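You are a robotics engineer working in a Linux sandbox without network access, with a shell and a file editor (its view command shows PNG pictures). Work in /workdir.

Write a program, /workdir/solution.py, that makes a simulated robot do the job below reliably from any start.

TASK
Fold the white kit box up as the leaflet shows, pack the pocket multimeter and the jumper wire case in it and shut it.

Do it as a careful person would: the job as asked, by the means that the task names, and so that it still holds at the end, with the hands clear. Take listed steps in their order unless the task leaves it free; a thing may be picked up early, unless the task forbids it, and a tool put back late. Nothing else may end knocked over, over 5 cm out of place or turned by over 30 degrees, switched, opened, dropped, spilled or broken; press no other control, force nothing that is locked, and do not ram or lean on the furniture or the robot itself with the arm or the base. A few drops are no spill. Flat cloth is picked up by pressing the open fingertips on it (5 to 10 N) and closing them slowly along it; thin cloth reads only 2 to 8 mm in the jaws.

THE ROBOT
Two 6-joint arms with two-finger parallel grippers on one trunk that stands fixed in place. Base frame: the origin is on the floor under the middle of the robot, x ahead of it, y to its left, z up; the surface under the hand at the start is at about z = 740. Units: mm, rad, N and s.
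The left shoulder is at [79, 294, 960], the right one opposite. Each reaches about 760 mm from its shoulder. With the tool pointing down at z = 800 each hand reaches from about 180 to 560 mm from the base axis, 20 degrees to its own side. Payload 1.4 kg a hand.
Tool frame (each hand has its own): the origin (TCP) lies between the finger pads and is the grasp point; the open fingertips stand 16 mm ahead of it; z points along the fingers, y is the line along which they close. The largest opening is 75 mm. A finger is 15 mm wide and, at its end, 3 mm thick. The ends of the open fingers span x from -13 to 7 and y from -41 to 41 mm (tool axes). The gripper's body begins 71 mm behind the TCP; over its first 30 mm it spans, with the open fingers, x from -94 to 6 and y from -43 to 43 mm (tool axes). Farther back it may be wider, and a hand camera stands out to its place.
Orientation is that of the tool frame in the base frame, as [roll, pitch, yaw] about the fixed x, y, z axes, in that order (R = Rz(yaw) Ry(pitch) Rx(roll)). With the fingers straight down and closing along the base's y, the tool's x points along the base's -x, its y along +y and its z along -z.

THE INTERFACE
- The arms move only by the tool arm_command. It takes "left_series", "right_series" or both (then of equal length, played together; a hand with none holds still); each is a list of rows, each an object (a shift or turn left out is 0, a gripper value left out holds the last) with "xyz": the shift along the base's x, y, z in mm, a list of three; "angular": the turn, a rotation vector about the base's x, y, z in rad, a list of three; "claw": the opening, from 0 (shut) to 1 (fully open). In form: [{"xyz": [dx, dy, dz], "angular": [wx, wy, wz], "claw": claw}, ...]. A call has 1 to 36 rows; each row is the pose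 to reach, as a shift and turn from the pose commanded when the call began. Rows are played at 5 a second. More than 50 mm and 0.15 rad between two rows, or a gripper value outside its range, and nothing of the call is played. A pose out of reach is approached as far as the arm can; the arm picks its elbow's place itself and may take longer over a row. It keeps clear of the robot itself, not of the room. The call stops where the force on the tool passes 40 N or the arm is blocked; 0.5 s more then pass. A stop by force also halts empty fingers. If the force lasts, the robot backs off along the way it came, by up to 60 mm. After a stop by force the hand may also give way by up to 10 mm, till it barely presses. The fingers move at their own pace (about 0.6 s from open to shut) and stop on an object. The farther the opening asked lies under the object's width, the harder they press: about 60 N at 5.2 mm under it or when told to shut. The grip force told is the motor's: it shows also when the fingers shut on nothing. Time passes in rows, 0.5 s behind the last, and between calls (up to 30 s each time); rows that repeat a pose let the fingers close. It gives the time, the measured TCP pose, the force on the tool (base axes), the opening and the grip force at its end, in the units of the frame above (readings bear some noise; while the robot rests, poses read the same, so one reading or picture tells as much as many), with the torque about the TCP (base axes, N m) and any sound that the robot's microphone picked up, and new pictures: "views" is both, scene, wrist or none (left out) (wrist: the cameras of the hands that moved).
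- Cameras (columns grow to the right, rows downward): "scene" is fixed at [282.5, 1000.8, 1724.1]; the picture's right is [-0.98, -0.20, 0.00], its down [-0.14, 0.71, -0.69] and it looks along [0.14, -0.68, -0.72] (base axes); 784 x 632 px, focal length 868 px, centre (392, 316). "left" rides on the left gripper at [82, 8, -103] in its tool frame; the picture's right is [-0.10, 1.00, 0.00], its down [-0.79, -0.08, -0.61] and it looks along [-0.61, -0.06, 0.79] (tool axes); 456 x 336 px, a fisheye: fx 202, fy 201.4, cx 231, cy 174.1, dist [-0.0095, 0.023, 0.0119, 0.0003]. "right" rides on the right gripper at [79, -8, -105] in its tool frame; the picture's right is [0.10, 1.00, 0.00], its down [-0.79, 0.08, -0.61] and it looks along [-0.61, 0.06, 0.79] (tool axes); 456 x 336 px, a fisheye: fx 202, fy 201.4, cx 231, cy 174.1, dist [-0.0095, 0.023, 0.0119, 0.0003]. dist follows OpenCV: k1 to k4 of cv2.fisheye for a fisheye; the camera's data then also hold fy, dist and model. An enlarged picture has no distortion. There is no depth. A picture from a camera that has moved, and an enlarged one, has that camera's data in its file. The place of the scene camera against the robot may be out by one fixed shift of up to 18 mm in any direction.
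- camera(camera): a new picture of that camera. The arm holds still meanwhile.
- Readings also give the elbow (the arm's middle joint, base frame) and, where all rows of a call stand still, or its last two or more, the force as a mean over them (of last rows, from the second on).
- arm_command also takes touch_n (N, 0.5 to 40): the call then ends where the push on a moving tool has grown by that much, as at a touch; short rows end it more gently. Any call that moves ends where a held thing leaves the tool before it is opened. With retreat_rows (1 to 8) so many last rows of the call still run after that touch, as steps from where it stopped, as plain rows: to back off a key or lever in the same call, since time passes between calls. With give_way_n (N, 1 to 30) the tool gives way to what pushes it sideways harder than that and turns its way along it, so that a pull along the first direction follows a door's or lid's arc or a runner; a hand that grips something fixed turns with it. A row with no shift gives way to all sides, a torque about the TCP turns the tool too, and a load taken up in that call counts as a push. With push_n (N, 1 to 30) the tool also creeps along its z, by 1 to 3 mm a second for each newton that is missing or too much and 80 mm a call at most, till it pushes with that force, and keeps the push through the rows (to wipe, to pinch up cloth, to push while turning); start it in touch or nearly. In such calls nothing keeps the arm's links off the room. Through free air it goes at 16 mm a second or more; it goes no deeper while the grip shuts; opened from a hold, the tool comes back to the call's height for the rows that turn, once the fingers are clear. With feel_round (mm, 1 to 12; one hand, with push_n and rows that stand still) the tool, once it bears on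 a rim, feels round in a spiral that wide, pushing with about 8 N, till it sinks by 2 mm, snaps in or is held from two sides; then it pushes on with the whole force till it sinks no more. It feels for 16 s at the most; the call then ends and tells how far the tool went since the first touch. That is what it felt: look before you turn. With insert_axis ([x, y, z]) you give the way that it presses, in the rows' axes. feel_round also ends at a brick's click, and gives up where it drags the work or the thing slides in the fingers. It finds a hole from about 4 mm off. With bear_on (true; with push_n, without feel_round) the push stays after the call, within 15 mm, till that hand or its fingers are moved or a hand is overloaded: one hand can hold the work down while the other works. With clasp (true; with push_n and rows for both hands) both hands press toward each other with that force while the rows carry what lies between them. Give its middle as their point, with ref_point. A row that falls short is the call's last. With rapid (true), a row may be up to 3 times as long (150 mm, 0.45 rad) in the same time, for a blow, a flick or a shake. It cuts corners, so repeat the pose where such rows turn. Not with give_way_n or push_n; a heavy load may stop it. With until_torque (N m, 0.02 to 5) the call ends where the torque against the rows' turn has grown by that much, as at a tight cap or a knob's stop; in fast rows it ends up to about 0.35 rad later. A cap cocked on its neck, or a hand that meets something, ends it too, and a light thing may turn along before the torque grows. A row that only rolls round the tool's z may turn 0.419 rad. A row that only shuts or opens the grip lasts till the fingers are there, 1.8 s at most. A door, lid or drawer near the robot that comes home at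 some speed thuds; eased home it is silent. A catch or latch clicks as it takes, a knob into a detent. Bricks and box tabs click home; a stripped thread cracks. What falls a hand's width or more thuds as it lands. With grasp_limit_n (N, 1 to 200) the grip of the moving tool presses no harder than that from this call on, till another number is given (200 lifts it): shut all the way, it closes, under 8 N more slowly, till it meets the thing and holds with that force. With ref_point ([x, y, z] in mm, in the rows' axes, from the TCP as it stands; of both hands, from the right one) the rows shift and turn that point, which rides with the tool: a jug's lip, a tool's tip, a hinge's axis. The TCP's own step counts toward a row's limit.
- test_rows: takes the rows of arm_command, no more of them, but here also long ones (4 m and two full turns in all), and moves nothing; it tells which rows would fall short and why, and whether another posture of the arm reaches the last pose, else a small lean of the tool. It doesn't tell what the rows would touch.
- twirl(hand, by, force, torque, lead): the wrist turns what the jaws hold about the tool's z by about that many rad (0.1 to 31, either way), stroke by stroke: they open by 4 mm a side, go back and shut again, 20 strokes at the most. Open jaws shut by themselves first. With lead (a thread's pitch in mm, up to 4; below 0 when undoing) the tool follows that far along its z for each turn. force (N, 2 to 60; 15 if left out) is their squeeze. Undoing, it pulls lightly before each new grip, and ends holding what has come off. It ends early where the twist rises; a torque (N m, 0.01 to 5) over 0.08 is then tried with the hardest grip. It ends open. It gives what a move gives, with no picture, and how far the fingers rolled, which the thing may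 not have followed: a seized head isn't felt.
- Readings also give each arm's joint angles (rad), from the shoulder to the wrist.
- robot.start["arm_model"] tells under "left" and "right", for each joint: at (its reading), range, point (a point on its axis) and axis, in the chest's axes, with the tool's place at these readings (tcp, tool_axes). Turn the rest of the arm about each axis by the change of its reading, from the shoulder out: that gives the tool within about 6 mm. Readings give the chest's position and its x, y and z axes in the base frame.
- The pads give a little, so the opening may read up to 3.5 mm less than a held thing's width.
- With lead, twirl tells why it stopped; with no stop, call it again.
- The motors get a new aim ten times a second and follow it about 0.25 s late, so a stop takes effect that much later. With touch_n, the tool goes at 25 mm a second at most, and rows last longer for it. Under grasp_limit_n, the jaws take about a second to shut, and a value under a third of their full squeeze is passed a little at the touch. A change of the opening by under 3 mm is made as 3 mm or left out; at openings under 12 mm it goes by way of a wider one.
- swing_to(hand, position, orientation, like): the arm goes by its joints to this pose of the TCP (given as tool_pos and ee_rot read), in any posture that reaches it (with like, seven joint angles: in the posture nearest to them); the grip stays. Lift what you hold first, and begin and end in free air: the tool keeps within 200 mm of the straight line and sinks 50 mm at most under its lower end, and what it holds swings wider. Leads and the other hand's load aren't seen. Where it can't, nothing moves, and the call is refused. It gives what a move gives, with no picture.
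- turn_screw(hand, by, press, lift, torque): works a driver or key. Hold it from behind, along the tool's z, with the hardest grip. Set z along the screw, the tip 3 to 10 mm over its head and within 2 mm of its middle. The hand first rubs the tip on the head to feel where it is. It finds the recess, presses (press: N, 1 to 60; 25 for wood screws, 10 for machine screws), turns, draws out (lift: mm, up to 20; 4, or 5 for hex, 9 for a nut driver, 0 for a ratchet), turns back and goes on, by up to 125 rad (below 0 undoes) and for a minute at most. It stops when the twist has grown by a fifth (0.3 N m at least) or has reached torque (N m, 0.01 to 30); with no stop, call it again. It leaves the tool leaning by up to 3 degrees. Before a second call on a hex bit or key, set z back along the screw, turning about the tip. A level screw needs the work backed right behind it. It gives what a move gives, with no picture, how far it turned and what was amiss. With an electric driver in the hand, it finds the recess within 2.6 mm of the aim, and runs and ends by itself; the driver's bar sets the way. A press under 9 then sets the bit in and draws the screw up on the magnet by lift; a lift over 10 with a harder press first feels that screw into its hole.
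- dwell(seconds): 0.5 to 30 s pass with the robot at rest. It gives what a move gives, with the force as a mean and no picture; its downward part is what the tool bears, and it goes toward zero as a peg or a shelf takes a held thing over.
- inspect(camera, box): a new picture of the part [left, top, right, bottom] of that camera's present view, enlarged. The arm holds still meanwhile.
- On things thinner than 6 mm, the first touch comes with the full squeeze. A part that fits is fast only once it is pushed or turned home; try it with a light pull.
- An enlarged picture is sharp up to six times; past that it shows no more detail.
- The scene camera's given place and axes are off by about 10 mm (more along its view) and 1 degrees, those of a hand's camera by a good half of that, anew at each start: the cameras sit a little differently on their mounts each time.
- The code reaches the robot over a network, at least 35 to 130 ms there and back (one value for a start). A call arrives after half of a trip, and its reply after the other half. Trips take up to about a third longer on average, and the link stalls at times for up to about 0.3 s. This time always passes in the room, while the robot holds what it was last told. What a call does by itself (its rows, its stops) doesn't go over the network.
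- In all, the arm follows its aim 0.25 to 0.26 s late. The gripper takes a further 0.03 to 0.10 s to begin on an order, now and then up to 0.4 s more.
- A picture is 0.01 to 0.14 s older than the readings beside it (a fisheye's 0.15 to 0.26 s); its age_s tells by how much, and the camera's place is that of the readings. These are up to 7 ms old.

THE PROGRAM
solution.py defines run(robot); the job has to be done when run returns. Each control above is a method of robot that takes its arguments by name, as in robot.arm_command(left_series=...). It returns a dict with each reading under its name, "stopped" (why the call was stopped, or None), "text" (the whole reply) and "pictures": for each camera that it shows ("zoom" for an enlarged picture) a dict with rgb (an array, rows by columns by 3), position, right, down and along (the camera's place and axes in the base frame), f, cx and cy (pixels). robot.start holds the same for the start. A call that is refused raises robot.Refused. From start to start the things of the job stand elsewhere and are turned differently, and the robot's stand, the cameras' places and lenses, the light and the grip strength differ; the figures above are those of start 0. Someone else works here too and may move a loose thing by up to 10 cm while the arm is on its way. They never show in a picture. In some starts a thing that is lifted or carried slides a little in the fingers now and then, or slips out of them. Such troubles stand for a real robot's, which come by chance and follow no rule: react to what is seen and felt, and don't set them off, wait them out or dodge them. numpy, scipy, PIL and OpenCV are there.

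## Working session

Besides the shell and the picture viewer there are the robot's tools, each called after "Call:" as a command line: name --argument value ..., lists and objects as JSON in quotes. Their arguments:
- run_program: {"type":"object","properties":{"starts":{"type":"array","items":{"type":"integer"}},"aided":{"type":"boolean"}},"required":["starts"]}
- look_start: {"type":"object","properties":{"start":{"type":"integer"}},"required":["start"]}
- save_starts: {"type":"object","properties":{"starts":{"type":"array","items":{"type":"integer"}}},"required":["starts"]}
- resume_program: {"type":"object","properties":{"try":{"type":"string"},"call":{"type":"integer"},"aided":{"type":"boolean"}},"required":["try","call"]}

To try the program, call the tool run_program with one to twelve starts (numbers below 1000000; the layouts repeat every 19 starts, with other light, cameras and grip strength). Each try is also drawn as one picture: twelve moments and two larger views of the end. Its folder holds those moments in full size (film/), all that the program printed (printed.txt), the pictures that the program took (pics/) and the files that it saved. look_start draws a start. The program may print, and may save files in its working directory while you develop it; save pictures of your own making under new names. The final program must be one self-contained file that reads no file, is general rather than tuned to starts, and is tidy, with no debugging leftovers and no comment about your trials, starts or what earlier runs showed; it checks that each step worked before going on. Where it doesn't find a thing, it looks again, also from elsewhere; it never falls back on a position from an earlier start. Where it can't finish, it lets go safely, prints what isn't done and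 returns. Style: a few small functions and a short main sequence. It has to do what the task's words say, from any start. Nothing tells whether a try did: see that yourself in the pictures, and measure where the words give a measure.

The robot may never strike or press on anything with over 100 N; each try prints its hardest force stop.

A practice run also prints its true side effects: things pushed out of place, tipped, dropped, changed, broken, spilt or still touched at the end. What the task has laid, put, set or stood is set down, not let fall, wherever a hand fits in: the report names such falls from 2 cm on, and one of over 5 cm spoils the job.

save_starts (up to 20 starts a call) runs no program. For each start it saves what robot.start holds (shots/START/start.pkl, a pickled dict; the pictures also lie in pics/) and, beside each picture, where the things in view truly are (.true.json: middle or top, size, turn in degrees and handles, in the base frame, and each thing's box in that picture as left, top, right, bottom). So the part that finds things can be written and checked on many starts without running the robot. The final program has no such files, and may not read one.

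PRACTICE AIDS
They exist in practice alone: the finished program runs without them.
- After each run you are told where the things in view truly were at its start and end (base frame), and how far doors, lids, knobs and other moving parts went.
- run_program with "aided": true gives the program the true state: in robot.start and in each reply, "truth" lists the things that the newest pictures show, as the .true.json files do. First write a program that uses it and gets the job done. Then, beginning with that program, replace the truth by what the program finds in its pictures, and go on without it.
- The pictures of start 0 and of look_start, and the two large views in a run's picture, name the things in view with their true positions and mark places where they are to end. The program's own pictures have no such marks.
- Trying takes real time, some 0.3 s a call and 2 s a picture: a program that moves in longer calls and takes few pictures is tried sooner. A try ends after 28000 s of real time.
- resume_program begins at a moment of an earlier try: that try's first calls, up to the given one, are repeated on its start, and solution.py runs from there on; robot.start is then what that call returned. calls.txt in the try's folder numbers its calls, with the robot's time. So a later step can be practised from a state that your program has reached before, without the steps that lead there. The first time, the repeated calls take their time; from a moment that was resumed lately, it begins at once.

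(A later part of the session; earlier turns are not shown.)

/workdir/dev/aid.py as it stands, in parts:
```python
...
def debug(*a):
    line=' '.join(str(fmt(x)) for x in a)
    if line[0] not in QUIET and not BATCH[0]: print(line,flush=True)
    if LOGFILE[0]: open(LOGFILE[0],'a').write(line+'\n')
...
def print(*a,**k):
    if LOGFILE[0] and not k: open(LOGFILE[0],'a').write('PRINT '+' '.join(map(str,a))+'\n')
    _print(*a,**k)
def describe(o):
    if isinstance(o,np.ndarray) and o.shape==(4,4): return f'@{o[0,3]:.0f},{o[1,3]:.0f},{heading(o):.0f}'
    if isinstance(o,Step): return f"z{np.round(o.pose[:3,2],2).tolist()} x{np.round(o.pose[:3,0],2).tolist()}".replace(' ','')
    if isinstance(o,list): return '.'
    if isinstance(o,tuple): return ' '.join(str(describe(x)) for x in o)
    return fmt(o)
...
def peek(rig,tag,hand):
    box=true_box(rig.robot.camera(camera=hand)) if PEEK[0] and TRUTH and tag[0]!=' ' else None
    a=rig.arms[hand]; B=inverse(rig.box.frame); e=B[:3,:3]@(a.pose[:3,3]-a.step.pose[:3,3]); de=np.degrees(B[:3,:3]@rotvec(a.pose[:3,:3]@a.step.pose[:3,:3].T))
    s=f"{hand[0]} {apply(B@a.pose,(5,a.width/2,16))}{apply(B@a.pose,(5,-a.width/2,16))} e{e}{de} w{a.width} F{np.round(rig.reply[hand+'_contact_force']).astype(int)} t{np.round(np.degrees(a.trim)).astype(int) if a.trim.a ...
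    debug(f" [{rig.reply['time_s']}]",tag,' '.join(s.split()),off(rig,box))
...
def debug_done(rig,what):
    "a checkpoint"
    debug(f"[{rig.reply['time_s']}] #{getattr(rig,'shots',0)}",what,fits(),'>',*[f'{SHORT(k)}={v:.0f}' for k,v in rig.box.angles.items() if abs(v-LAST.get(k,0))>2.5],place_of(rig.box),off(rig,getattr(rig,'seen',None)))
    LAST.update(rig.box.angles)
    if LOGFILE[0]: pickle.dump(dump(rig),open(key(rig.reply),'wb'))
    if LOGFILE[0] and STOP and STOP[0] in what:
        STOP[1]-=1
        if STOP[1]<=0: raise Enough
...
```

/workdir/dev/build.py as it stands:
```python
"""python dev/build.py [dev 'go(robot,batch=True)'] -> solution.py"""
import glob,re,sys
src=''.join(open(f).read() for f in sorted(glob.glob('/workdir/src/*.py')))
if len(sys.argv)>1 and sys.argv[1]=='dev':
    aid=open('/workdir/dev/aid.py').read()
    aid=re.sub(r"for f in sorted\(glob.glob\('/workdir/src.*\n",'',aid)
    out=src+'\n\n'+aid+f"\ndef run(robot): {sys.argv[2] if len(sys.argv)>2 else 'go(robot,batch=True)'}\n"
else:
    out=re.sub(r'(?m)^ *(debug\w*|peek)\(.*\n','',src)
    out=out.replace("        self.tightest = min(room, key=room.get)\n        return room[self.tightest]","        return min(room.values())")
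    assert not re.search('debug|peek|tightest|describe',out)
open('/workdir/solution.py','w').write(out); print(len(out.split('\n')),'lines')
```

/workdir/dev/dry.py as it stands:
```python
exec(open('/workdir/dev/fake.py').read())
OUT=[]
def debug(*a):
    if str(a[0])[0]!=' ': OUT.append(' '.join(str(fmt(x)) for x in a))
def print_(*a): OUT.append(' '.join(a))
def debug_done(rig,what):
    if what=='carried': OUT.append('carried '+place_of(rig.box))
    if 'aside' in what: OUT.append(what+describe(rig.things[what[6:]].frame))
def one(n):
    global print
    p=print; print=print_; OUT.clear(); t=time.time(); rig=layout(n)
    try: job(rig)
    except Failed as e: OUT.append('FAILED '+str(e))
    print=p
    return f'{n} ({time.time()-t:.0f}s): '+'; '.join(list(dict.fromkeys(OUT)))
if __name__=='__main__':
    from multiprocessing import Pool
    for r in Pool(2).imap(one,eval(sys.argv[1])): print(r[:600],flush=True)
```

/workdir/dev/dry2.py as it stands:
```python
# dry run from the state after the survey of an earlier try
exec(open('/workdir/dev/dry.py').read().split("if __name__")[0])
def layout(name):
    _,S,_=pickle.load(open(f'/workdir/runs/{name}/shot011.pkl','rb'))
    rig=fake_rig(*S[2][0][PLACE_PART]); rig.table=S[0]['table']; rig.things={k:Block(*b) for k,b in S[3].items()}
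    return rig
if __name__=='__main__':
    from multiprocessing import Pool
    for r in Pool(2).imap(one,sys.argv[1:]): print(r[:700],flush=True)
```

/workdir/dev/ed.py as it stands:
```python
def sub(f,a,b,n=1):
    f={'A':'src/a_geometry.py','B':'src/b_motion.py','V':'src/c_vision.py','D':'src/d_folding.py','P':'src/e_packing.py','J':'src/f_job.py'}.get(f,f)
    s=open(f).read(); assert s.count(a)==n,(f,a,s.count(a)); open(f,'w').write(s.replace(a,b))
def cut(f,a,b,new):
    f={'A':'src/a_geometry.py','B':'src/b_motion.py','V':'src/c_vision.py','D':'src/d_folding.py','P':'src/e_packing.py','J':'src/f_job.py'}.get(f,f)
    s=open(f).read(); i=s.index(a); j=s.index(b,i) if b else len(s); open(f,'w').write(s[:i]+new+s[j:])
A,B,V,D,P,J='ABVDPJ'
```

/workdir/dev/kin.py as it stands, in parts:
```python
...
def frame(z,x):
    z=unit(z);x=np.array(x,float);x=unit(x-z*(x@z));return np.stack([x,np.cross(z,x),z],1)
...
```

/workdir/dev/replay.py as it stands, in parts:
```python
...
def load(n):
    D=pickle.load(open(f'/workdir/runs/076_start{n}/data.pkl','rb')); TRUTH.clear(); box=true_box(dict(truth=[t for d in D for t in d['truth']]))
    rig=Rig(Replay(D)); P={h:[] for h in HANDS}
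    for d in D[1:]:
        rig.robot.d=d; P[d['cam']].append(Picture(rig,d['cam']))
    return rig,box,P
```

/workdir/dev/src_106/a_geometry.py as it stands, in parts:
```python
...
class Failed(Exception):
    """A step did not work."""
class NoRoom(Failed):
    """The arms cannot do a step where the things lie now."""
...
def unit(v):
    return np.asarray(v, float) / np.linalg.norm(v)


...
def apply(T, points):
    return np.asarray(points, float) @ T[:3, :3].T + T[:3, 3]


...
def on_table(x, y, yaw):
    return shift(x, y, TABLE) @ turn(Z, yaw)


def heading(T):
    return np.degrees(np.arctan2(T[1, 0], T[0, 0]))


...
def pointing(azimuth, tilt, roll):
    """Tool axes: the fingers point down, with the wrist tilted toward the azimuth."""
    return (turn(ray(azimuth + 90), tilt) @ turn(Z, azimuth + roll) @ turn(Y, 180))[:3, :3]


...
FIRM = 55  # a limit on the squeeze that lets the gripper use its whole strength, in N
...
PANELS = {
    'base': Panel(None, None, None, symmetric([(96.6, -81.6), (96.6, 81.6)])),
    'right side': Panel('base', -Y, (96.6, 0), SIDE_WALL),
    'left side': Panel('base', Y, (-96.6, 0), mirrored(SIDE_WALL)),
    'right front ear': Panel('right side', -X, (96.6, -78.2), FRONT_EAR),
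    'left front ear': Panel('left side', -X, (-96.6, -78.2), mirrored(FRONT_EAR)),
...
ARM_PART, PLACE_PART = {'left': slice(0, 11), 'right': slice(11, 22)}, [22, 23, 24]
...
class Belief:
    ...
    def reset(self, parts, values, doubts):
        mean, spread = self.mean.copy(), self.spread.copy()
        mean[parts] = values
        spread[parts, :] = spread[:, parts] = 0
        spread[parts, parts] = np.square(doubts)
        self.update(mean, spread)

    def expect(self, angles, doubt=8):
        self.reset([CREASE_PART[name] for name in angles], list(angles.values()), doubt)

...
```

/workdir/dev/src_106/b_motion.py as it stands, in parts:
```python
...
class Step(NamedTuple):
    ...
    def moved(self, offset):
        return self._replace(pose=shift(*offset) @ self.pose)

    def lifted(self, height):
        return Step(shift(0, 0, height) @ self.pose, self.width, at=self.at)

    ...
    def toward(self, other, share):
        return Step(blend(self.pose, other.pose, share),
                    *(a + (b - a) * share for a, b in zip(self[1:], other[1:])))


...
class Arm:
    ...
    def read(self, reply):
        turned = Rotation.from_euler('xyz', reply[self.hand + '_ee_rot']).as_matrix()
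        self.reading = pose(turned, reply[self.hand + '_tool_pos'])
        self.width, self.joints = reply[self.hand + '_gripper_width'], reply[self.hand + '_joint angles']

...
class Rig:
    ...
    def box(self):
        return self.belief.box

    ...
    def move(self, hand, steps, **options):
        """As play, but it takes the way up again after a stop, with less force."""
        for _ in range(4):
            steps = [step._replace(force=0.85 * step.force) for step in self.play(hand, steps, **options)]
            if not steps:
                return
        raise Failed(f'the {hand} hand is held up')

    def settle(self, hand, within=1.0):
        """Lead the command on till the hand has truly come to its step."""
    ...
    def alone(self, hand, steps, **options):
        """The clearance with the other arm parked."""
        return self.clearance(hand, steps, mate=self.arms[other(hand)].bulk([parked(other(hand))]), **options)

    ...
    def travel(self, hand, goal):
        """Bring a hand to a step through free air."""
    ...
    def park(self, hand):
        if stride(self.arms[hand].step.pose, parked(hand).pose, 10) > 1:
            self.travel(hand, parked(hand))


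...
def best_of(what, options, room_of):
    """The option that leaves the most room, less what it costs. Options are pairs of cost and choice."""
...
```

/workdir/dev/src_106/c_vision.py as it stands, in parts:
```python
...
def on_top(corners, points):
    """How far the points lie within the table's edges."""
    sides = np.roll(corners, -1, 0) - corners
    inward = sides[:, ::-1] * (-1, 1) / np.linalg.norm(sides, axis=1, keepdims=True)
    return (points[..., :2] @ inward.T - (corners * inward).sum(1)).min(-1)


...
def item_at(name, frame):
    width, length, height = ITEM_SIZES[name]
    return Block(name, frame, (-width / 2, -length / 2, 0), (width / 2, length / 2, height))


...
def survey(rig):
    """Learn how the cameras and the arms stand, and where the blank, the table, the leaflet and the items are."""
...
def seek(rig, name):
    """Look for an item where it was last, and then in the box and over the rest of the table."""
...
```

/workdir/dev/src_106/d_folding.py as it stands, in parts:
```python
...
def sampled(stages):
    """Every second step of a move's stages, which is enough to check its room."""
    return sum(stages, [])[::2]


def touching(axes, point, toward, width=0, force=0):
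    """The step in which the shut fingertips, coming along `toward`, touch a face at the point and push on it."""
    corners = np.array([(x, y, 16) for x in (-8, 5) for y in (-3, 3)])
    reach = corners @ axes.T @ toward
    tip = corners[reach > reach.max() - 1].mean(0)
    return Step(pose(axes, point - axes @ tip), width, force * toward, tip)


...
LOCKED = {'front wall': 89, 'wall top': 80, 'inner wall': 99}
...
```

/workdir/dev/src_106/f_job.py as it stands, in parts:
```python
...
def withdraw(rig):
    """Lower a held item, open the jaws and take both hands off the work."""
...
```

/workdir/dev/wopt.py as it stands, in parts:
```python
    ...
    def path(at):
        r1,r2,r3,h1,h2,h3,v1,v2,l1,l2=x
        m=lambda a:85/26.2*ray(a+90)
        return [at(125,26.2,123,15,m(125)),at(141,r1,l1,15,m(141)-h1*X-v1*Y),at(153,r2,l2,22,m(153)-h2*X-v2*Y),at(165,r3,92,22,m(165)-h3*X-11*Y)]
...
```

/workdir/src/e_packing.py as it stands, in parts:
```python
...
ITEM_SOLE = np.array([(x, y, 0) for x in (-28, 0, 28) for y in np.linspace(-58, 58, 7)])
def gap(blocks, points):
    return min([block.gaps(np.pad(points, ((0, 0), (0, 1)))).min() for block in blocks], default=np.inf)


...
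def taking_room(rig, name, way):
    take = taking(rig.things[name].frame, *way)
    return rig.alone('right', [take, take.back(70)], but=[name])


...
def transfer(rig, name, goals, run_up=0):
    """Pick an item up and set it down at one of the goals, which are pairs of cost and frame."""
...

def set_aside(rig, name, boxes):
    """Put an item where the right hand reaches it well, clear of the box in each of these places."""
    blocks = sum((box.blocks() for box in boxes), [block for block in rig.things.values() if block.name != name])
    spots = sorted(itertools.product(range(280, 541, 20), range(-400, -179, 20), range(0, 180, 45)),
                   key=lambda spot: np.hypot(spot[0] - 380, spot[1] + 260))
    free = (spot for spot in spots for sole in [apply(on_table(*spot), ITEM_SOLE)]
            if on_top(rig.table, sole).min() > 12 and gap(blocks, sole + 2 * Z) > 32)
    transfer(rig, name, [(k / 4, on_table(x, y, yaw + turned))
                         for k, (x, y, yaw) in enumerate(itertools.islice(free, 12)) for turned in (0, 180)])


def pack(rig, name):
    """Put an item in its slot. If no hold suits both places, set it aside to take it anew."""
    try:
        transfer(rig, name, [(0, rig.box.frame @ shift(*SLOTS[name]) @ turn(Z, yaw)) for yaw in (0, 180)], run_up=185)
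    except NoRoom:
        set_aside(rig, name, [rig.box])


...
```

```bash
cd /workdir && python - <<'EOF'
import sys
sys.path.insert(0,'dev')
from ed import *
cut(P,"def set_aside(rig, name, boxes):","def pack(rig, name):",'''def dragging(item, choice):
    """Steps in which the shut fingertips press on an item's end and slide it by an offset."""
    way, end, offset = choice
    press = touching(pointing(*way), apply(item.frame, (0, 37 * end, item.high[2])), -Z, force=7)
    there = press.moved(offset)
    return [press.lifted(50), press.lifted(8)], [press, press.toward(there, 0.5), there], [there.lifted(0), there.lifted(60)]


def drag(rig, name, spots):
    """Slide an item that leaves the jaws no room to one of the spots."""
    item, blocks = rig.things[name], rig.box.blocks() + [block for block in rig.things.values() if block.name != name]
    sole, offsets = apply(item.frame, ITEM_SOLE) + 2 * Z, [(on_table(*spot) - item.frame)[:3, 3] for spot in spots]
    clear = [offset for offset in sorted(offsets, key=np.linalg.norm)
             if min(gap(blocks, sole + share * offset) for share in np.linspace(0.25, 1, 16)) > 3]
    options = [(k + tilt / 10, ((azimuth, tilt, roll), end, offset)) for k, offset in enumerate(clear[:15:3]) for end in (1, -1)
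               for azimuth in range(0, 360, 45) for tilt in (20, 35, 50) for roll in (0, 90, 180, -90)]
    coming, sliding, leaving = dragging(item, best_of('slide the ' + name, options, lambda choice: rig.alone(
        'right', sampled(dragging(item, choice)), but=[name])))
    rig.worker = 'right'
    rig.park('left')
    rig.travel('right', coming[0])
    rig.astray.add(name)
    rig.move('right', coming, pace=15, squeeze=FIRM)
    rig.settle('right', 3)
    rig.move('right', sliding[:1], pace=4)
    peek(rig, 'on it', 'right')
    rig.move('right', sliding[1:], pace=8)
    peek(rig, 'slid', 'right')
    rig.move('right', leaving, pace=15)
    seek(rig, name)


def set_aside(rig, name, boxes):
    """Put an item where the right hand reaches it well, clear of the box in each of these places."""
    blocks = sum((box.blocks() for box in boxes), [block for block in rig.things.values() if block.name != name])

    def free(yaws):
        spots = sorted(itertools.product(range(280, 541, 20), range(-400, -179, 20), yaws),
                       key=lambda spot: np.hypot(spot[0] - 400, spot[1] + 260))
        return (spot for spot in spots for sole in [apply(on_table(*spot), ITEM_SOLE)]
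                if on_top(rig.table, sole).min() > 12 and gap(blocks, sole + 2 * Z) > 32)

    try:
        transfer(rig, name, [(k / 4, on_table(x, y, yaw + turned))
                             for k, (x, y, yaw) in enumerate(itertools.islice(free(range(0, 180, 45)), 12)) for turned in (0, 180)])
    except NoRoom:
        drag(rig, name, free([heading(rig.things[name].frame)]))


''')
EOF
cat >> dev/aid.py <<'EOF'

def dragtest(rig):
    survey(rig); debug_done(rig,'survey')
    name='pocket multimeter'
    for name,spot in (('pocket multimeter',(200,-250,0)),('jumper wire case',(200,-250,0))):
        debug('item',name,describe(rig.things[name].frame))
        try:
            drag(rig,name,[spot]); debug('dragged',name,describe(rig.things[name].frame))
            y=heading(rig.things[name].frame)
            drag(rig,name,[(x,yy,y) for x in (330,360) for yy in (-250,-300,-340)]); debug('dragged',name,describe(rig.things[name].frame))
            set_aside(rig,name,[rig.box]); debug('aside',name,describe(rig.things[name].frame))
        except Failed as e: debug('FAILED',e)
EOF
python dev/build.py dev 'go(robot,f=dragtest)'; grep -n "def debug(" -A10 dev/aid.py
```

```text
2315 lines
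11:def debug(*a):
12-    line=' '.join(str(fmt(x)) for x in a)
13-    if line[0] not in QUIET and not BATCH[0]: print(line,flush=True)
14-    if LOGFILE[0]: open(LOGFILE[0],'a').write(line+'\n')
15-LOGFILE=[None]; BATCH=[False]
16-_print=print
17-def print(*a,**k):
18-    if LOGFILE[0] and not k: open(LOGFILE[0],'a').write('PRINT '+' '.join(map(str,a))+'\n')
19-    _print(*a,**k)
20-def describe(o):
21-    if isinstance(o,np.ndarray) and o.shape==(4,4): return f'@{o[0,3]:.0f},{o[1,3]:.0f},{heading(o):.0f}'
```

Call:
run_program --starts '[121,122]' --aided true

```text
start 121: the program ran to its end; ended at 139 s after 76 calls; force stops 0; side effects: none; picture: runs/107_start121/film.png
truly, at the start (base frame, mm): white kit box middle [277.0, 149.0, 741.0], turned 8.0 degrees; pocket multimeter middle [248.0, -201.0, 751.0], turned -151.0 degrees; white kit box inside top [276.0, 151.0, 743.0], turned 8.0 degrees; jumper wire case middle [556.0, -142.0, 749.0], turned 11.0 degrees; white kit box front wall middle [292.0, 45.0, 741.0], turned to -0.0 degrees (shut 90.0, open 0.0); white kit box right side middle [396.0, 167.0, 741.0], turned to 0.0 degrees (shut 90.0, open 0.0); white kit box wall top middle [296.0, 19.0, 741.0], turned to -0.0 degrees (shut 90.0, open 0.0); white kit box back wall middle [262.0, 254.0, 741.0], turned to -0.0 degrees (shut 90.0, open 0.0); white kit box right front ear middle [411.0, 60.0, 741.0], turned to -0.0 degrees (shut 90.0, open 0.0); white kit box left side middle [158.0, 132.0, 741.0], turned to 0.0 degrees (shut 90.0, open 0.0); white kit box inner wall middle [299.0, -7.0, 741.0], turned to 0.0 degrees (shut 90.0, open 0.0); white kit box right back ear middle [380.0, 270.0, 741.0], turned to 0.0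 degrees (shut 90.0, open 0.0); white kit box left front ear middle [173.0, 26.0, 741.0], turned to -0.0 degrees (shut 90.0, open 0.0); white kit box left back ear middle [143.0, 236.0, 741.0], turned to 0.0 degrees (shut 90.0, open 0.0); white kit box lid middle [247.0, 353.0, 741.0], turned to 0.0 degrees (shut 90.0, open 0.0); white kit box right lid wing middle [356.0, 371.0, 741.0], turned to 0.0 degrees (shut 90.0, open 0.0)
truly, at the end (base frame, mm): white kit box middle [277.0, 149.0, 741.0], turned 8.0 degrees; pocket multimeter middle [397.0, -267.0, 751.0], turned -180.0 degrees; white kit box inside top [276.0, 151.0, 743.0], turned 8.0 degrees; jumper wire case middle [556.0, -142.0, 749.0], turned 11.0 degrees; white kit box inner wall middle [299.0, -7.0, 741.0], turned to 0.0 degrees (shut 90.0, open 0.0); white kit box lid flap middle [233.0, 447.0, 741.0], turned to 0.0 degrees (shut 90.0, open 0.0); white kit box right lid wing middle [356.0, 371.0, 741.0], turned to 0.0 degrees (shut 90.0, open 0.0); white kit box lid middle [247.0, 353.0, 741.0], turned to 0.0 degrees (shut 90.0, open 0.0); white kit box wall top middle [296.0, 19.0, 741.0], turned to -0.0 degrees (shut 90.0, open 0.0); white kit box right front ear middle [411.0, 60.0, 741.0], turned to -0.0 degrees (shut 90.0, open 0.0); white kit box front wall middle [292.0, 45.0, 741.0], turned to -0.0 degrees (shut 90.0, open 0.0); white kit box left lid wing middle [138.0, 340.0, 741.0], turned to 0.0 degrees (shut 90.0, open 0.0); white kit box right back ear middle [380.0, 270.0, 741.0], turned to 0.0 degrees (shut 90.0, open 0.0); white kit box back wall middle [262.0, 254.0, 741.0], turned to -0.0 degrees (shut 90.0, open 0.0); white kit box left front ear middle [173.0, 26.0, 741.0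], turned to -0.0 degrees (shut 90.0, open 0.0); white kit box left back ear middle [143.0, 236.0, 741.0], turned to 0.0 degrees (shut 90.0, open 0.0)
truly, parts that move: white kit box front wall turns from 90 (shut) to 0 (open) degrees: -0 at the start, -0 to -0 on the way, -0 at the end; white kit box right side turns from 90 (shut) to 0 (open) degrees: 0 at the start, 0 to 0 on the way, 0 at the end; white kit box wall top turns from 90 (shut) to 0 (open) degrees: -0 at the start, -0 to -0 on the way, -0 at the end; white kit box back wall turns from 90 (shut) to 0 (open) degrees: -0 at the start, -0 to -0 on the way, -0 at the end; white kit box right front ear turns from 90 (shut) to 0 (open) degrees: -0 at the start, -0 to -0 on the way, -0 at the end; white kit box left side turns from 90 (shut) to 0 (open) degrees: 0 at the start, 0 to 0 on the way, 0 at the end; white kit box inner wall turns from 90 (shut) to 0 (open) degrees: 0 at the start, 0 to 0 on the way, 0 at the end; white kit box right back ear turns from 90 (shut) to 0 (open) degrees: 0 at the start, 0 to 0 on the way, 0 at the end
[49.7] #10 survey 152/155s2 152/155s0 106/109s2 124/127s2 97/133s2 114/177s1 119/122s1 124/177s1 142/148s2 54/57s1 120/129s2 > 278,148,8.1 | d-1,2,0.2 
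item pocket multimeter @249,-197,29
dragged pocket multimeter @231,-224,17
dragged pocket multimeter @252,-239,26
aside pocket multimeter @396,-266,1
item jumper wire case @555,-140,11
FAILED no room to slide the jumper wire case

start 122: the program ran to its end; ended at 129 s after 78 calls; force stops 0; side effects: none; picture: runs/107_start122/film.png
truly, at the start (base frame, mm): white kit box middle [370.0, 169.0, 741.0], turned -31.0 degrees; pocket multimeter middle [262.0, -174.0, 751.0], turned -84.0 degrees; white kit box inside top [370.0, 170.0, 743.0], turned -31.0 degrees; jumper wire case middle [541.0, -139.0, 749.0], turned 62.0 degrees; white kit box front wall middle [315.0, 79.0, 741.0], turned to -0.0 degrees (shut 90.0, open 0.0); white kit box wall top middle [301.0, 56.0, 741.0], turned to -0.0 degrees (shut 90.0, open 0.0); white kit box left front ear middle [211.0, 139.0, 741.0], turned to -0.0 degrees (shut 90.0, open 0.0); white kit box left side middle [267.0, 231.0, 741.0], turned to 0.0 degrees (shut 90.0, open 0.0); white kit box inner wall middle [288.0, 33.0, 741.0], turned to 0.0 degrees (shut 90.0, open 0.0); white kit box back wall middle [424.0, 259.0, 741.0], turned to -0.0 degrees (shut 90.0, open 0.0); white kit box right front ear middle [417.0, 15.0, 741.0], turned to -0.0 degrees (shut 90.0, open 0.0); white kit box right side middle [472.0, 107.0, 741.0], turned to 0.0 degrees (shut 90.0, open 0.0); white kit box left back ear middle [321.0, 320.0, 741.0], turned to 0.0 degrees (shut 90.0, open 0.0); white kit box right back ear middle [526.0, 196.0, 741.0], turned to 0.0 degrees (shut 90.0, open 0.0); white kit box lid middle [476.0, 345.0, 741.0], turned to 0.0 degrees (shut 90.0, open 0.0); white kit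 box left lid wing middle [383.0, 404.0, 741.0], turned to 0.0 degrees (shut 90.0, open 0.0)
truly, at the end (base frame, mm): white kit box middle [370.0, 169.0, 741.0], turned -31.0 degrees; pocket multimeter middle [394.0, -258.0, 751.0], turned 1.0 degrees; white kit box inside top [370.0, 170.0, 743.0], turned -31.0 degrees; jumper wire case middle [541.0, -139.0, 749.0], turned 62.0 degrees; white kit box right front ear middle [417.0, 15.0, 741.0], turned to -0.0 degrees (shut 90.0, open 0.0); white kit box left lid wing middle [383.0, 404.0, 741.0], turned to 0.0 degrees (shut 90.0, open 0.0); white kit box left back ear middle [321.0, 320.0, 741.0], turned to 0.0 degrees (shut 90.0, open 0.0); white kit box inner wall middle [288.0, 33.0, 741.0], turned to 0.0 degrees (shut 90.0, open 0.0); white kit box wall top middle [301.0, 56.0, 741.0], turned to -0.0 degrees (shut 90.0, open 0.0); white kit box lid middle [476.0, 345.0, 741.0], turned to 0.0 degrees (shut 90.0, open 0.0); white kit box lid flap middle [525.0, 426.0, 741.0], turned to 0.0 degrees (shut 90.0, open 0.0); white kit box left side middle [267.0, 231.0, 741.0], turned to 0.0 degrees (shut 90.0, open 0.0); white kit box front wall middle [315.0, 79.0, 741.0], turned to -0.0 degrees (shut 90.0, open 0.0); white kit box back wall middle [424.0, 259.0, 741.0], turned to -0.0 degrees (shut 90.0, open 0.0); white kit box right side middle [472.0, 107.0, 741.0], turned to 0.0 degrees (shut 90.0, open 0.0); white kit box right lid wing middle [571.0, 290.0, 741.0], turned to 0.0 degrees (shut 90.0, open 0.0)
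truly, parts that move: white kit box front wall turns from 90 (shut) to 0 (open) degrees: -0 at the start, -0 to -0 on the way, -0 at the end; white kit box wall top turns from 90 (shut) to 0 (open) degrees: -0 at the start, -0 to -0 on the way, -0 at the end; white kit box left front ear turns from 90 (shut) to 0 (open) degrees: -0 at the start, -0 to -0 on the way, -0 at the end; white kit box left side turns from 90 (shut) to 0 (open) degrees: 0 at the start, 0 to 0 on the way, 0 at the end; white kit box inner wall turns from 90 (shut) to 0 (open) degrees: 0 at the start, 0 to 0 on the way, 0 at the end; white kit box back wall turns from 90 (shut) to 0 (open) degrees: -0 at the start, -0 to -0 on the way, -0 at the end; white kit box right front ear turns from 90 (shut) to 0 (open) degrees: -0 at the start, -0 to -0 on the way, -0 at the end; white kit box right side turns from 90 (shut) to 0 (open) degrees: 0 at the start, 0 to 0 on the way, 0 at the end
[48.5] #10 survey 234/242s1 235/242s0 196/201s2 246/252s1 136/139s1 181/188s1 192/201s2 178/207s0 219/223s1 123/131s1 195/211s1 > 373,166,-31.2 | d-5,1,0.1 
item pocket multimeter @264,-173,-83
dragged pocket multimeter @258,-197,-87
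dragged pocket multimeter @300,-227,-96
aside pocket multimeter @396,-257,3
item jumper wire case @543,-140,61
FAILED no room to slide the jumper wire case
```

```bash
cd /workdir && for s in 121 122; do tail -32 runs/107_start$s/log.txt | cut -c1-200; done; A=runs/107_start121/pics; ls $A | grep png | tail -12
```

```text
 mount right 0.6 [-0.2  0.2  0.1  0.3  0.4 -0. ]
 box [258. 145.   7.] 0.42
 leaflet [555. 193.  -5.] 0.5
 item jumper wire case [ 555. -140.   11.] 0.67
 item pocket multimeter [ 249. -197.   29.] 0.67
[49.7] #10 survey 152/155s2 152/155s0 106/109s2 124/127s2 97/133s2 114/177s1 119/122s1 124/177s1 142/148s2 54/57s1 120/129s2 > 278,148,8.1 | d-1,2,0.2 
item pocket multimeter @249,-197,29
 plan slide the pocket multimeter 0 35 0 -1 [-49. -53.   0.] 25.0 strain
 [69.6] on it r [ -68.1 -371.2 22.3][ -68.1 -371.2 22.3] e[ 6.2 -0.9 -0.8][-0.2 -1.5 0.2] w0.0 F[1 0 8] t | d-1,2,0.1 
 [72.3] slid r [ -97.3 -392.4 21.4][ -97.3 -392.4 21.4] e[31.7 21.5 -0.9][ 4.8 -6.7 -4.4] w0.0 F[ 6 4 13] t | d-1,2,0.1 
 plan look z[-0.0,0.0,-1.0]x[0.14,-0.99,-0.0] 25.0 strain
 item pocket multimeter [ 231. -224.   17.] 0.61
dragged pocket multimeter @231,-224,17
 plan slide the pocket multimeter 0 20 90 -1 [ 99. -26.   0.] 25.0 strain
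 [87.7] on it r [ -90.7 -401.6 15.4][ -90.7 -401.6 15.4] e[ 5.8 2.2 -1.4][ 0.6 -1.2 0.2] w0.0 F[0 0 7] t | d-1,2,0.1 
 [91.2] slid r [ 0.1 -438.5 4.5][ 0.1 -438.5 4.5] e[ 2.3 4.7 -12.2][ 1.7 -1.2 -0.1] w0.0 F[-1 0 0] t | d-1,2,0.2 
 plan look z[-0.0,0.0,-1.0]x[0.14,-0.99,-0.0] 25.0 strain
 item pocket multimeter [ 252. -239.   26.] 0.59
dragged pocket multimeter @252,-239,26
 plan carry the pocket multimeter @400,-260,0 -1 0 0 0 25.0 strain
 item pocket multimeter [ 249. -233.   25.] 0.55
 [111.8] taken r [ -58.2 -359.2 3.8][-109.3 -374.8 3.7] e[ 0.4 -0.4 -0.3][ 0.1 -0.1 0.1] w53.4 F[ 0 -1 0] t | d-1,2,0.1 
 [119.3] carried r [ 90.4 -418. 20.5][ 37.5 -410.7 20.8] e[-0.3 0.1 -1.3][-0.3 0.3 0.3] w53.4 F[-1 0 0] t | d-1,2,0.2 
 recognise pocket multimeter 92 ('@0,0,90', 22.0, 180.0)
 slid [-0.   1.5 -2. ] [0. 0. 0.]
 [125.9] down r [ 88.7 -420.6 8. ][ 35.8 -413.1 8.2] e[-1.9 -1. 4.1][-0.2 0.2 0.1] w53.4 F[-2 -1 4] t[0 0 0 0 0 0] | d-1,2,0.2 
 plan look z[-0.0,0.0,-1.0]x[0.14,-0.99,-0.0] 25.0 strain
 recognise pocket multimeter 62 None
 item pocket multimeter [ 396. -266.    1.] 0.56
aside pocket multimeter @396,-266,1
item jumper wire case @555,-140,11
FAILED no room to slide the jumper wire case
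 mount right 2.5 [-0.4  0.8  1.8 -0.5  0.4 -0.1]
 box [384. 178. -29.] 0.56
 leaflet [609. 160.  -3.] 0.6
 item jumper wire case [ 543. -140.   61.] 0.7
 item pocket multimeter [ 264. -173.  -83.] 0.55
[48.5] #10 survey 234/242s1 235/242s0 196/201s2 246/252s1 136/139s1 181/188s1 192/201s2 178/207s0 219/223s1 123/131s1 195/211s1 > 373,166,-31.2 | d-5,1,0.1 
item pocket multimeter @264,-173,-83
 plan slide the pocket multimeter 0 20 90 1 [-64. -77.   0.] 25.0 strain
 [69.2] on it r [ 114.9 -324.2 17.6][ 114.9 -324.2 17.6] e[2.4 5.8 0.7][ 0.9 -0.5 0.1] w0.0 F[-1 -1 9] t | d-5,1,0.1 
 [72.6] slid r [ 121.6 -356. 15.6][ 121.6 -356. 15.6] e[23. 68.9 0.1][15.6 -3.6 1. ] w0.0 F[ 4 7 14] t | d-5,1,0.1 
 plan look z[0.0,0.0,-1.0]x[-0.52,-0.86,-0.0] 25.0 strain
 item pocket multimeter [ 258. -197.  -87.] 0.52
dragged pocket multimeter @258,-197,-87
 plan slide the pocket multimeter 0 20 0 1 [ 72. -53.   0.] 25.0 strain
 [84.6] on it r [ 112.9 -352.2 21.6][ 112.9 -352.2 21.6] e[2.9 2.9 1.3][ 0.6 -0.8 0.2] w0.0 F[-1 -1 9] t | d-5,1,0.1 
 [87.6] slid r [ 176.3 -363. 23.4][ 176.3 -363. 23.4] e[-21.4 0.2 2.2][-0.7 4.7 -1. ] w0.0 F[-1 2 5] t | d-5,1,0.1 
 plan look z[0.0,0.0,-1.0]x[-0.52,-0.86,-0.0] 25.0 strain
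 item pocket multimeter [ 300. -227.  -96.] 0.53
dragged pocket multimeter @300,-227,-96
 plan carry the pocket multimeter @400,-260,0 1 0 0 0 23.0 strain
 item pocket multimeter [ 300. -224.  -98.] 0.54
 [105.9] taken r [ 121.8 -349.5 5.8][ 143. -398.8 5.9] e[-1.1 -0.5 1.8][-0.1 0.2 0. ] w53.6 F[0 0 1] t[0 0 0 0 0 0] | d-5,1,0.1 
 [116.4] carried r [ 223.3 -370.2 20.7][ 269. -342.2 20.4] e[-0.8 -0.6 -1.5][-0.2 0.3 0.3] w53.6 F[-1 0 -2] t | d-5,1,0.1 
 recognise pocket multimeter 86 ('@-1,0,-90', 20.0, 180.0)
 slid [0. 0. 0.] [0. 0. 0.]
 [123.5] down r [ 222.2 -369.7 6.3][ 268. -341.8 6.1] e[-2. -0.2 4.2][0. 0.2 0.1] w53.6 F[-1 -1 2] t[ 0 -1 0 0 0 0] | d-5,1,0.1 
 plan look z[0.0,0.0,-1.0]x[-0.52,-0.86,-0.0] 25.0 strain
 recognise pocket multimeter 62 None
 item pocket multimeter [ 396. -257.    3.] 0.51
aside pocket multimeter @396,-257,3
item jumper wire case @543,-140,61
FAILED no room to slide the jumper wire case
047_right.png
052_right.png
057_right.png
060_right.png
064_right.png
069_right.png
074_right.png
076_right.png
079_right.png
081_right.png
087_right.png
094_right.png
```

```bash
cd /workdir && python - <<'EOF'
import sys
sys.path.insert(0,'dev')
from ed import *
cut(P,"def dragging(item, choice):","def drag(rig, name, spots):",'''def dragging(item, choice):
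    """Steps in which the shut fingertips press on an item's end and slide it by an offset."""
    way, end, offset = choice
    press = touching(pointing(*way), apply(item.frame, (0, 32 * end, item.high[2])), -Z, force=8)
    pull = press._replace(force=press.force + 4 * unit(offset))
    there = pull.moved(offset)
    return [press.lifted(50), press.lifted(8)], [press, pull, there], [press.moved(offset), there.lifted(0), there.lifted(60)]


''')
sub(P,"for azimuth in range(0, 360, 45) for tilt in (20, 35, 50) for roll in (0, 90, 180, -90)]","for azimuth in range(0, 360, 30) for tilt in (15, 30, 45) for roll in (0, 180)]")
EOF
cat > /tmp/map.py <<'EOF'
exec(open("/workdir/dev/dry2.py").read().split("\nif __name__")[0])
import time
def debug(*a): pass
def debug_plan(*a): pass
def cell(a):
    x,y,yaw=a
    rig=layout('096_start58')
    rig.belief.expect({**{k:89 for k in PANELS if 'side' in k or 'ear' in k},**LOCKED,'right lid wing':103,'left lid wing':103,'lid flap':76,'back wall':5},1)
    rig.belief.reset(PLACE_PART,(382,55,-2),1)
    n='pocket multimeter'
    rig.things['jumper wire case']=item_at('jumper wire case',on_table(520,-380,90)); rig.things[n]=item_at(n,on_table(x,y,yaw))
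    if gap(rig.box.blocks(),apply(rig.things[n].frame,ITEM_SOLE)+2*Z)<0: return 'b'
    ways=[(flip, tilt, along * -np.sign(tilt), cant) for cant in (0, 6, -6, 12, -12) for flip in (1, -1) for tilt in (0, 15, -15, 30, -30, 45, -45, 55, -55) for along in (0, 25, 38)[:3 if tilt else 1] ]
    if any(taking_room(rig,n,w)>2 for w in ways): return '.'
    class Got(Exception): pass
    def park(h): raise Got
    rig.park=park
    global transfer
    def transfer(*a): raise NoRoom('x')
    try: set_aside(rig,n,[rig.box])
    except Got: return 'd'
    except NoRoom: return 'X'
from multiprocessing import Pool
xs=(150,170,190,210,230,260); ys=(-380,-300,-220,-140,-60)
t=time.time()
with Pool(2) as p:
    for y in ys: print(y,' '.join(''.join(p.map(cell,[(x,y,yaw) for yaw in (0,45,90,135)])) for x in xs),round(time.time()-t),flush=True)
EOF
OMP_NUM_THREADS=1 timeout 500 python /tmp/map.py
```

```text
-380 Xddd X... d... .... .... .... 19
-300 Xddd X... d... .... .... .... 38
-220 Xddd X... d... .... .... .... 56
-140 Xddd X... d... .... .... .... 72
-60 XdXX X.dd d.dd ..dd ..d. b..b 96
```

```bash
cd /workdir && python - <<'EOF'
import sys
sys.path.insert(0,'dev')
from ed import *
sub(P,"""press on an item's end and slide it by an offset.\"\"\"
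    way, end, offset = choice
    press = touching(pointing(*way), apply(item.frame, (0, 32 * end, item.high[2])), -Z, force=8)""","""press on an item's top and slide it by an offset.\"\"\"
    way, place, offset = choice
    press = touching(pointing(*way), apply(item.frame, (*place, item.high[2])), -Z, force=8)""")
cut(P,"    options = [(k + tilt / 10, ((azimuth","    coming, sliding, leaving = dragging(",'''    ways = itertools.product(range(0, 360, 45), (15, 35, 55), (0, 180, 90, -90))
    options = [(k + way[1] / 10 + way[2] % 180 / 9 + abs(x), (way, (x, y), offset)) for way in ways
               for x in (0, 14, -14) for y in (32, -32) for k, offset in enumerate(clear[:12:4])]
''')
EOF
sed -i 's/^xs=.*/xs=(150,170,190); ys=(-300,-140,-60)/' /tmp/map.py; OMP_NUM_THREADS=1 timeout 250 python /tmp/map.py; sed -i 's/^xs=.*/xs=(660,700,740,780); ys=(-300,-140)/' /tmp/map.py;  OMP_NUM_THREADS=1 timeout 250 python /tmp/map.py; python - <<'EOF'
import pickle,numpy as np
_,S,_=pickle.load(open('/workdir/runs/096_start58/shot011.pkl','rb')) if 0 else (None,None,None)
EOF
```

```text
-300 Xddd d... d... 21
-140 Xddd d... d... 43
-60 XXXX d.dd d.dd 68
-300 d... d... d..d dd.d 8
-140 ddd. ddd. dd.. dddd 25
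```

```bash
cd /workdir && python - <<'EOF'
import sys
sys.path.insert(0,'dev')
from ed import *
sub(P,"""        drag(rig, name, free([heading(rig.things[name].frame)]))
""","""        drag(rig, name, free([heading(rig.things[name].frame)]))
        raise Failed(f'the {name} first had to be slid into the open') from None
""")
s=open('dev/aid.py').read()
s=s[:s.index('\ndef dragtest')]+'''
def dragtest(rig):
    survey(rig); debug_done(rig,'survey')
    name='pocket multimeter' if rig.box.frame[0,3]<330 else 'jumper wire case'
    def again(f):
        for _ in range(4):
            try: f(); return
            except Failed as e: debug('FAILED',e,describe(rig.things[name].frame)); withdraw(rig); seek(rig,name)
    again(lambda: transfer(rig,name,[(x-220,on_table(x,-300,yaw)) for x in (220,235,250) for yaw in (0,180)])); debug('put',name,describe(rig.things[name].frame))
    for _ in range(2):
        again(lambda: drag(rig,name,[(178,-300,0)])); debug('dragged',name,describe(rig.things[name].frame))
        if rig.things[name].frame[0,3]<195: break
    again(lambda: set_aside(rig,name,[rig.box])); debug('aside',name,describe(rig.things[name].frame))
'''
open('dev/aid.py','w').write(s)
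EOF
python dev/build.py dev 'go(robot,f=dragtest)'
```

```text
2319 lines
```

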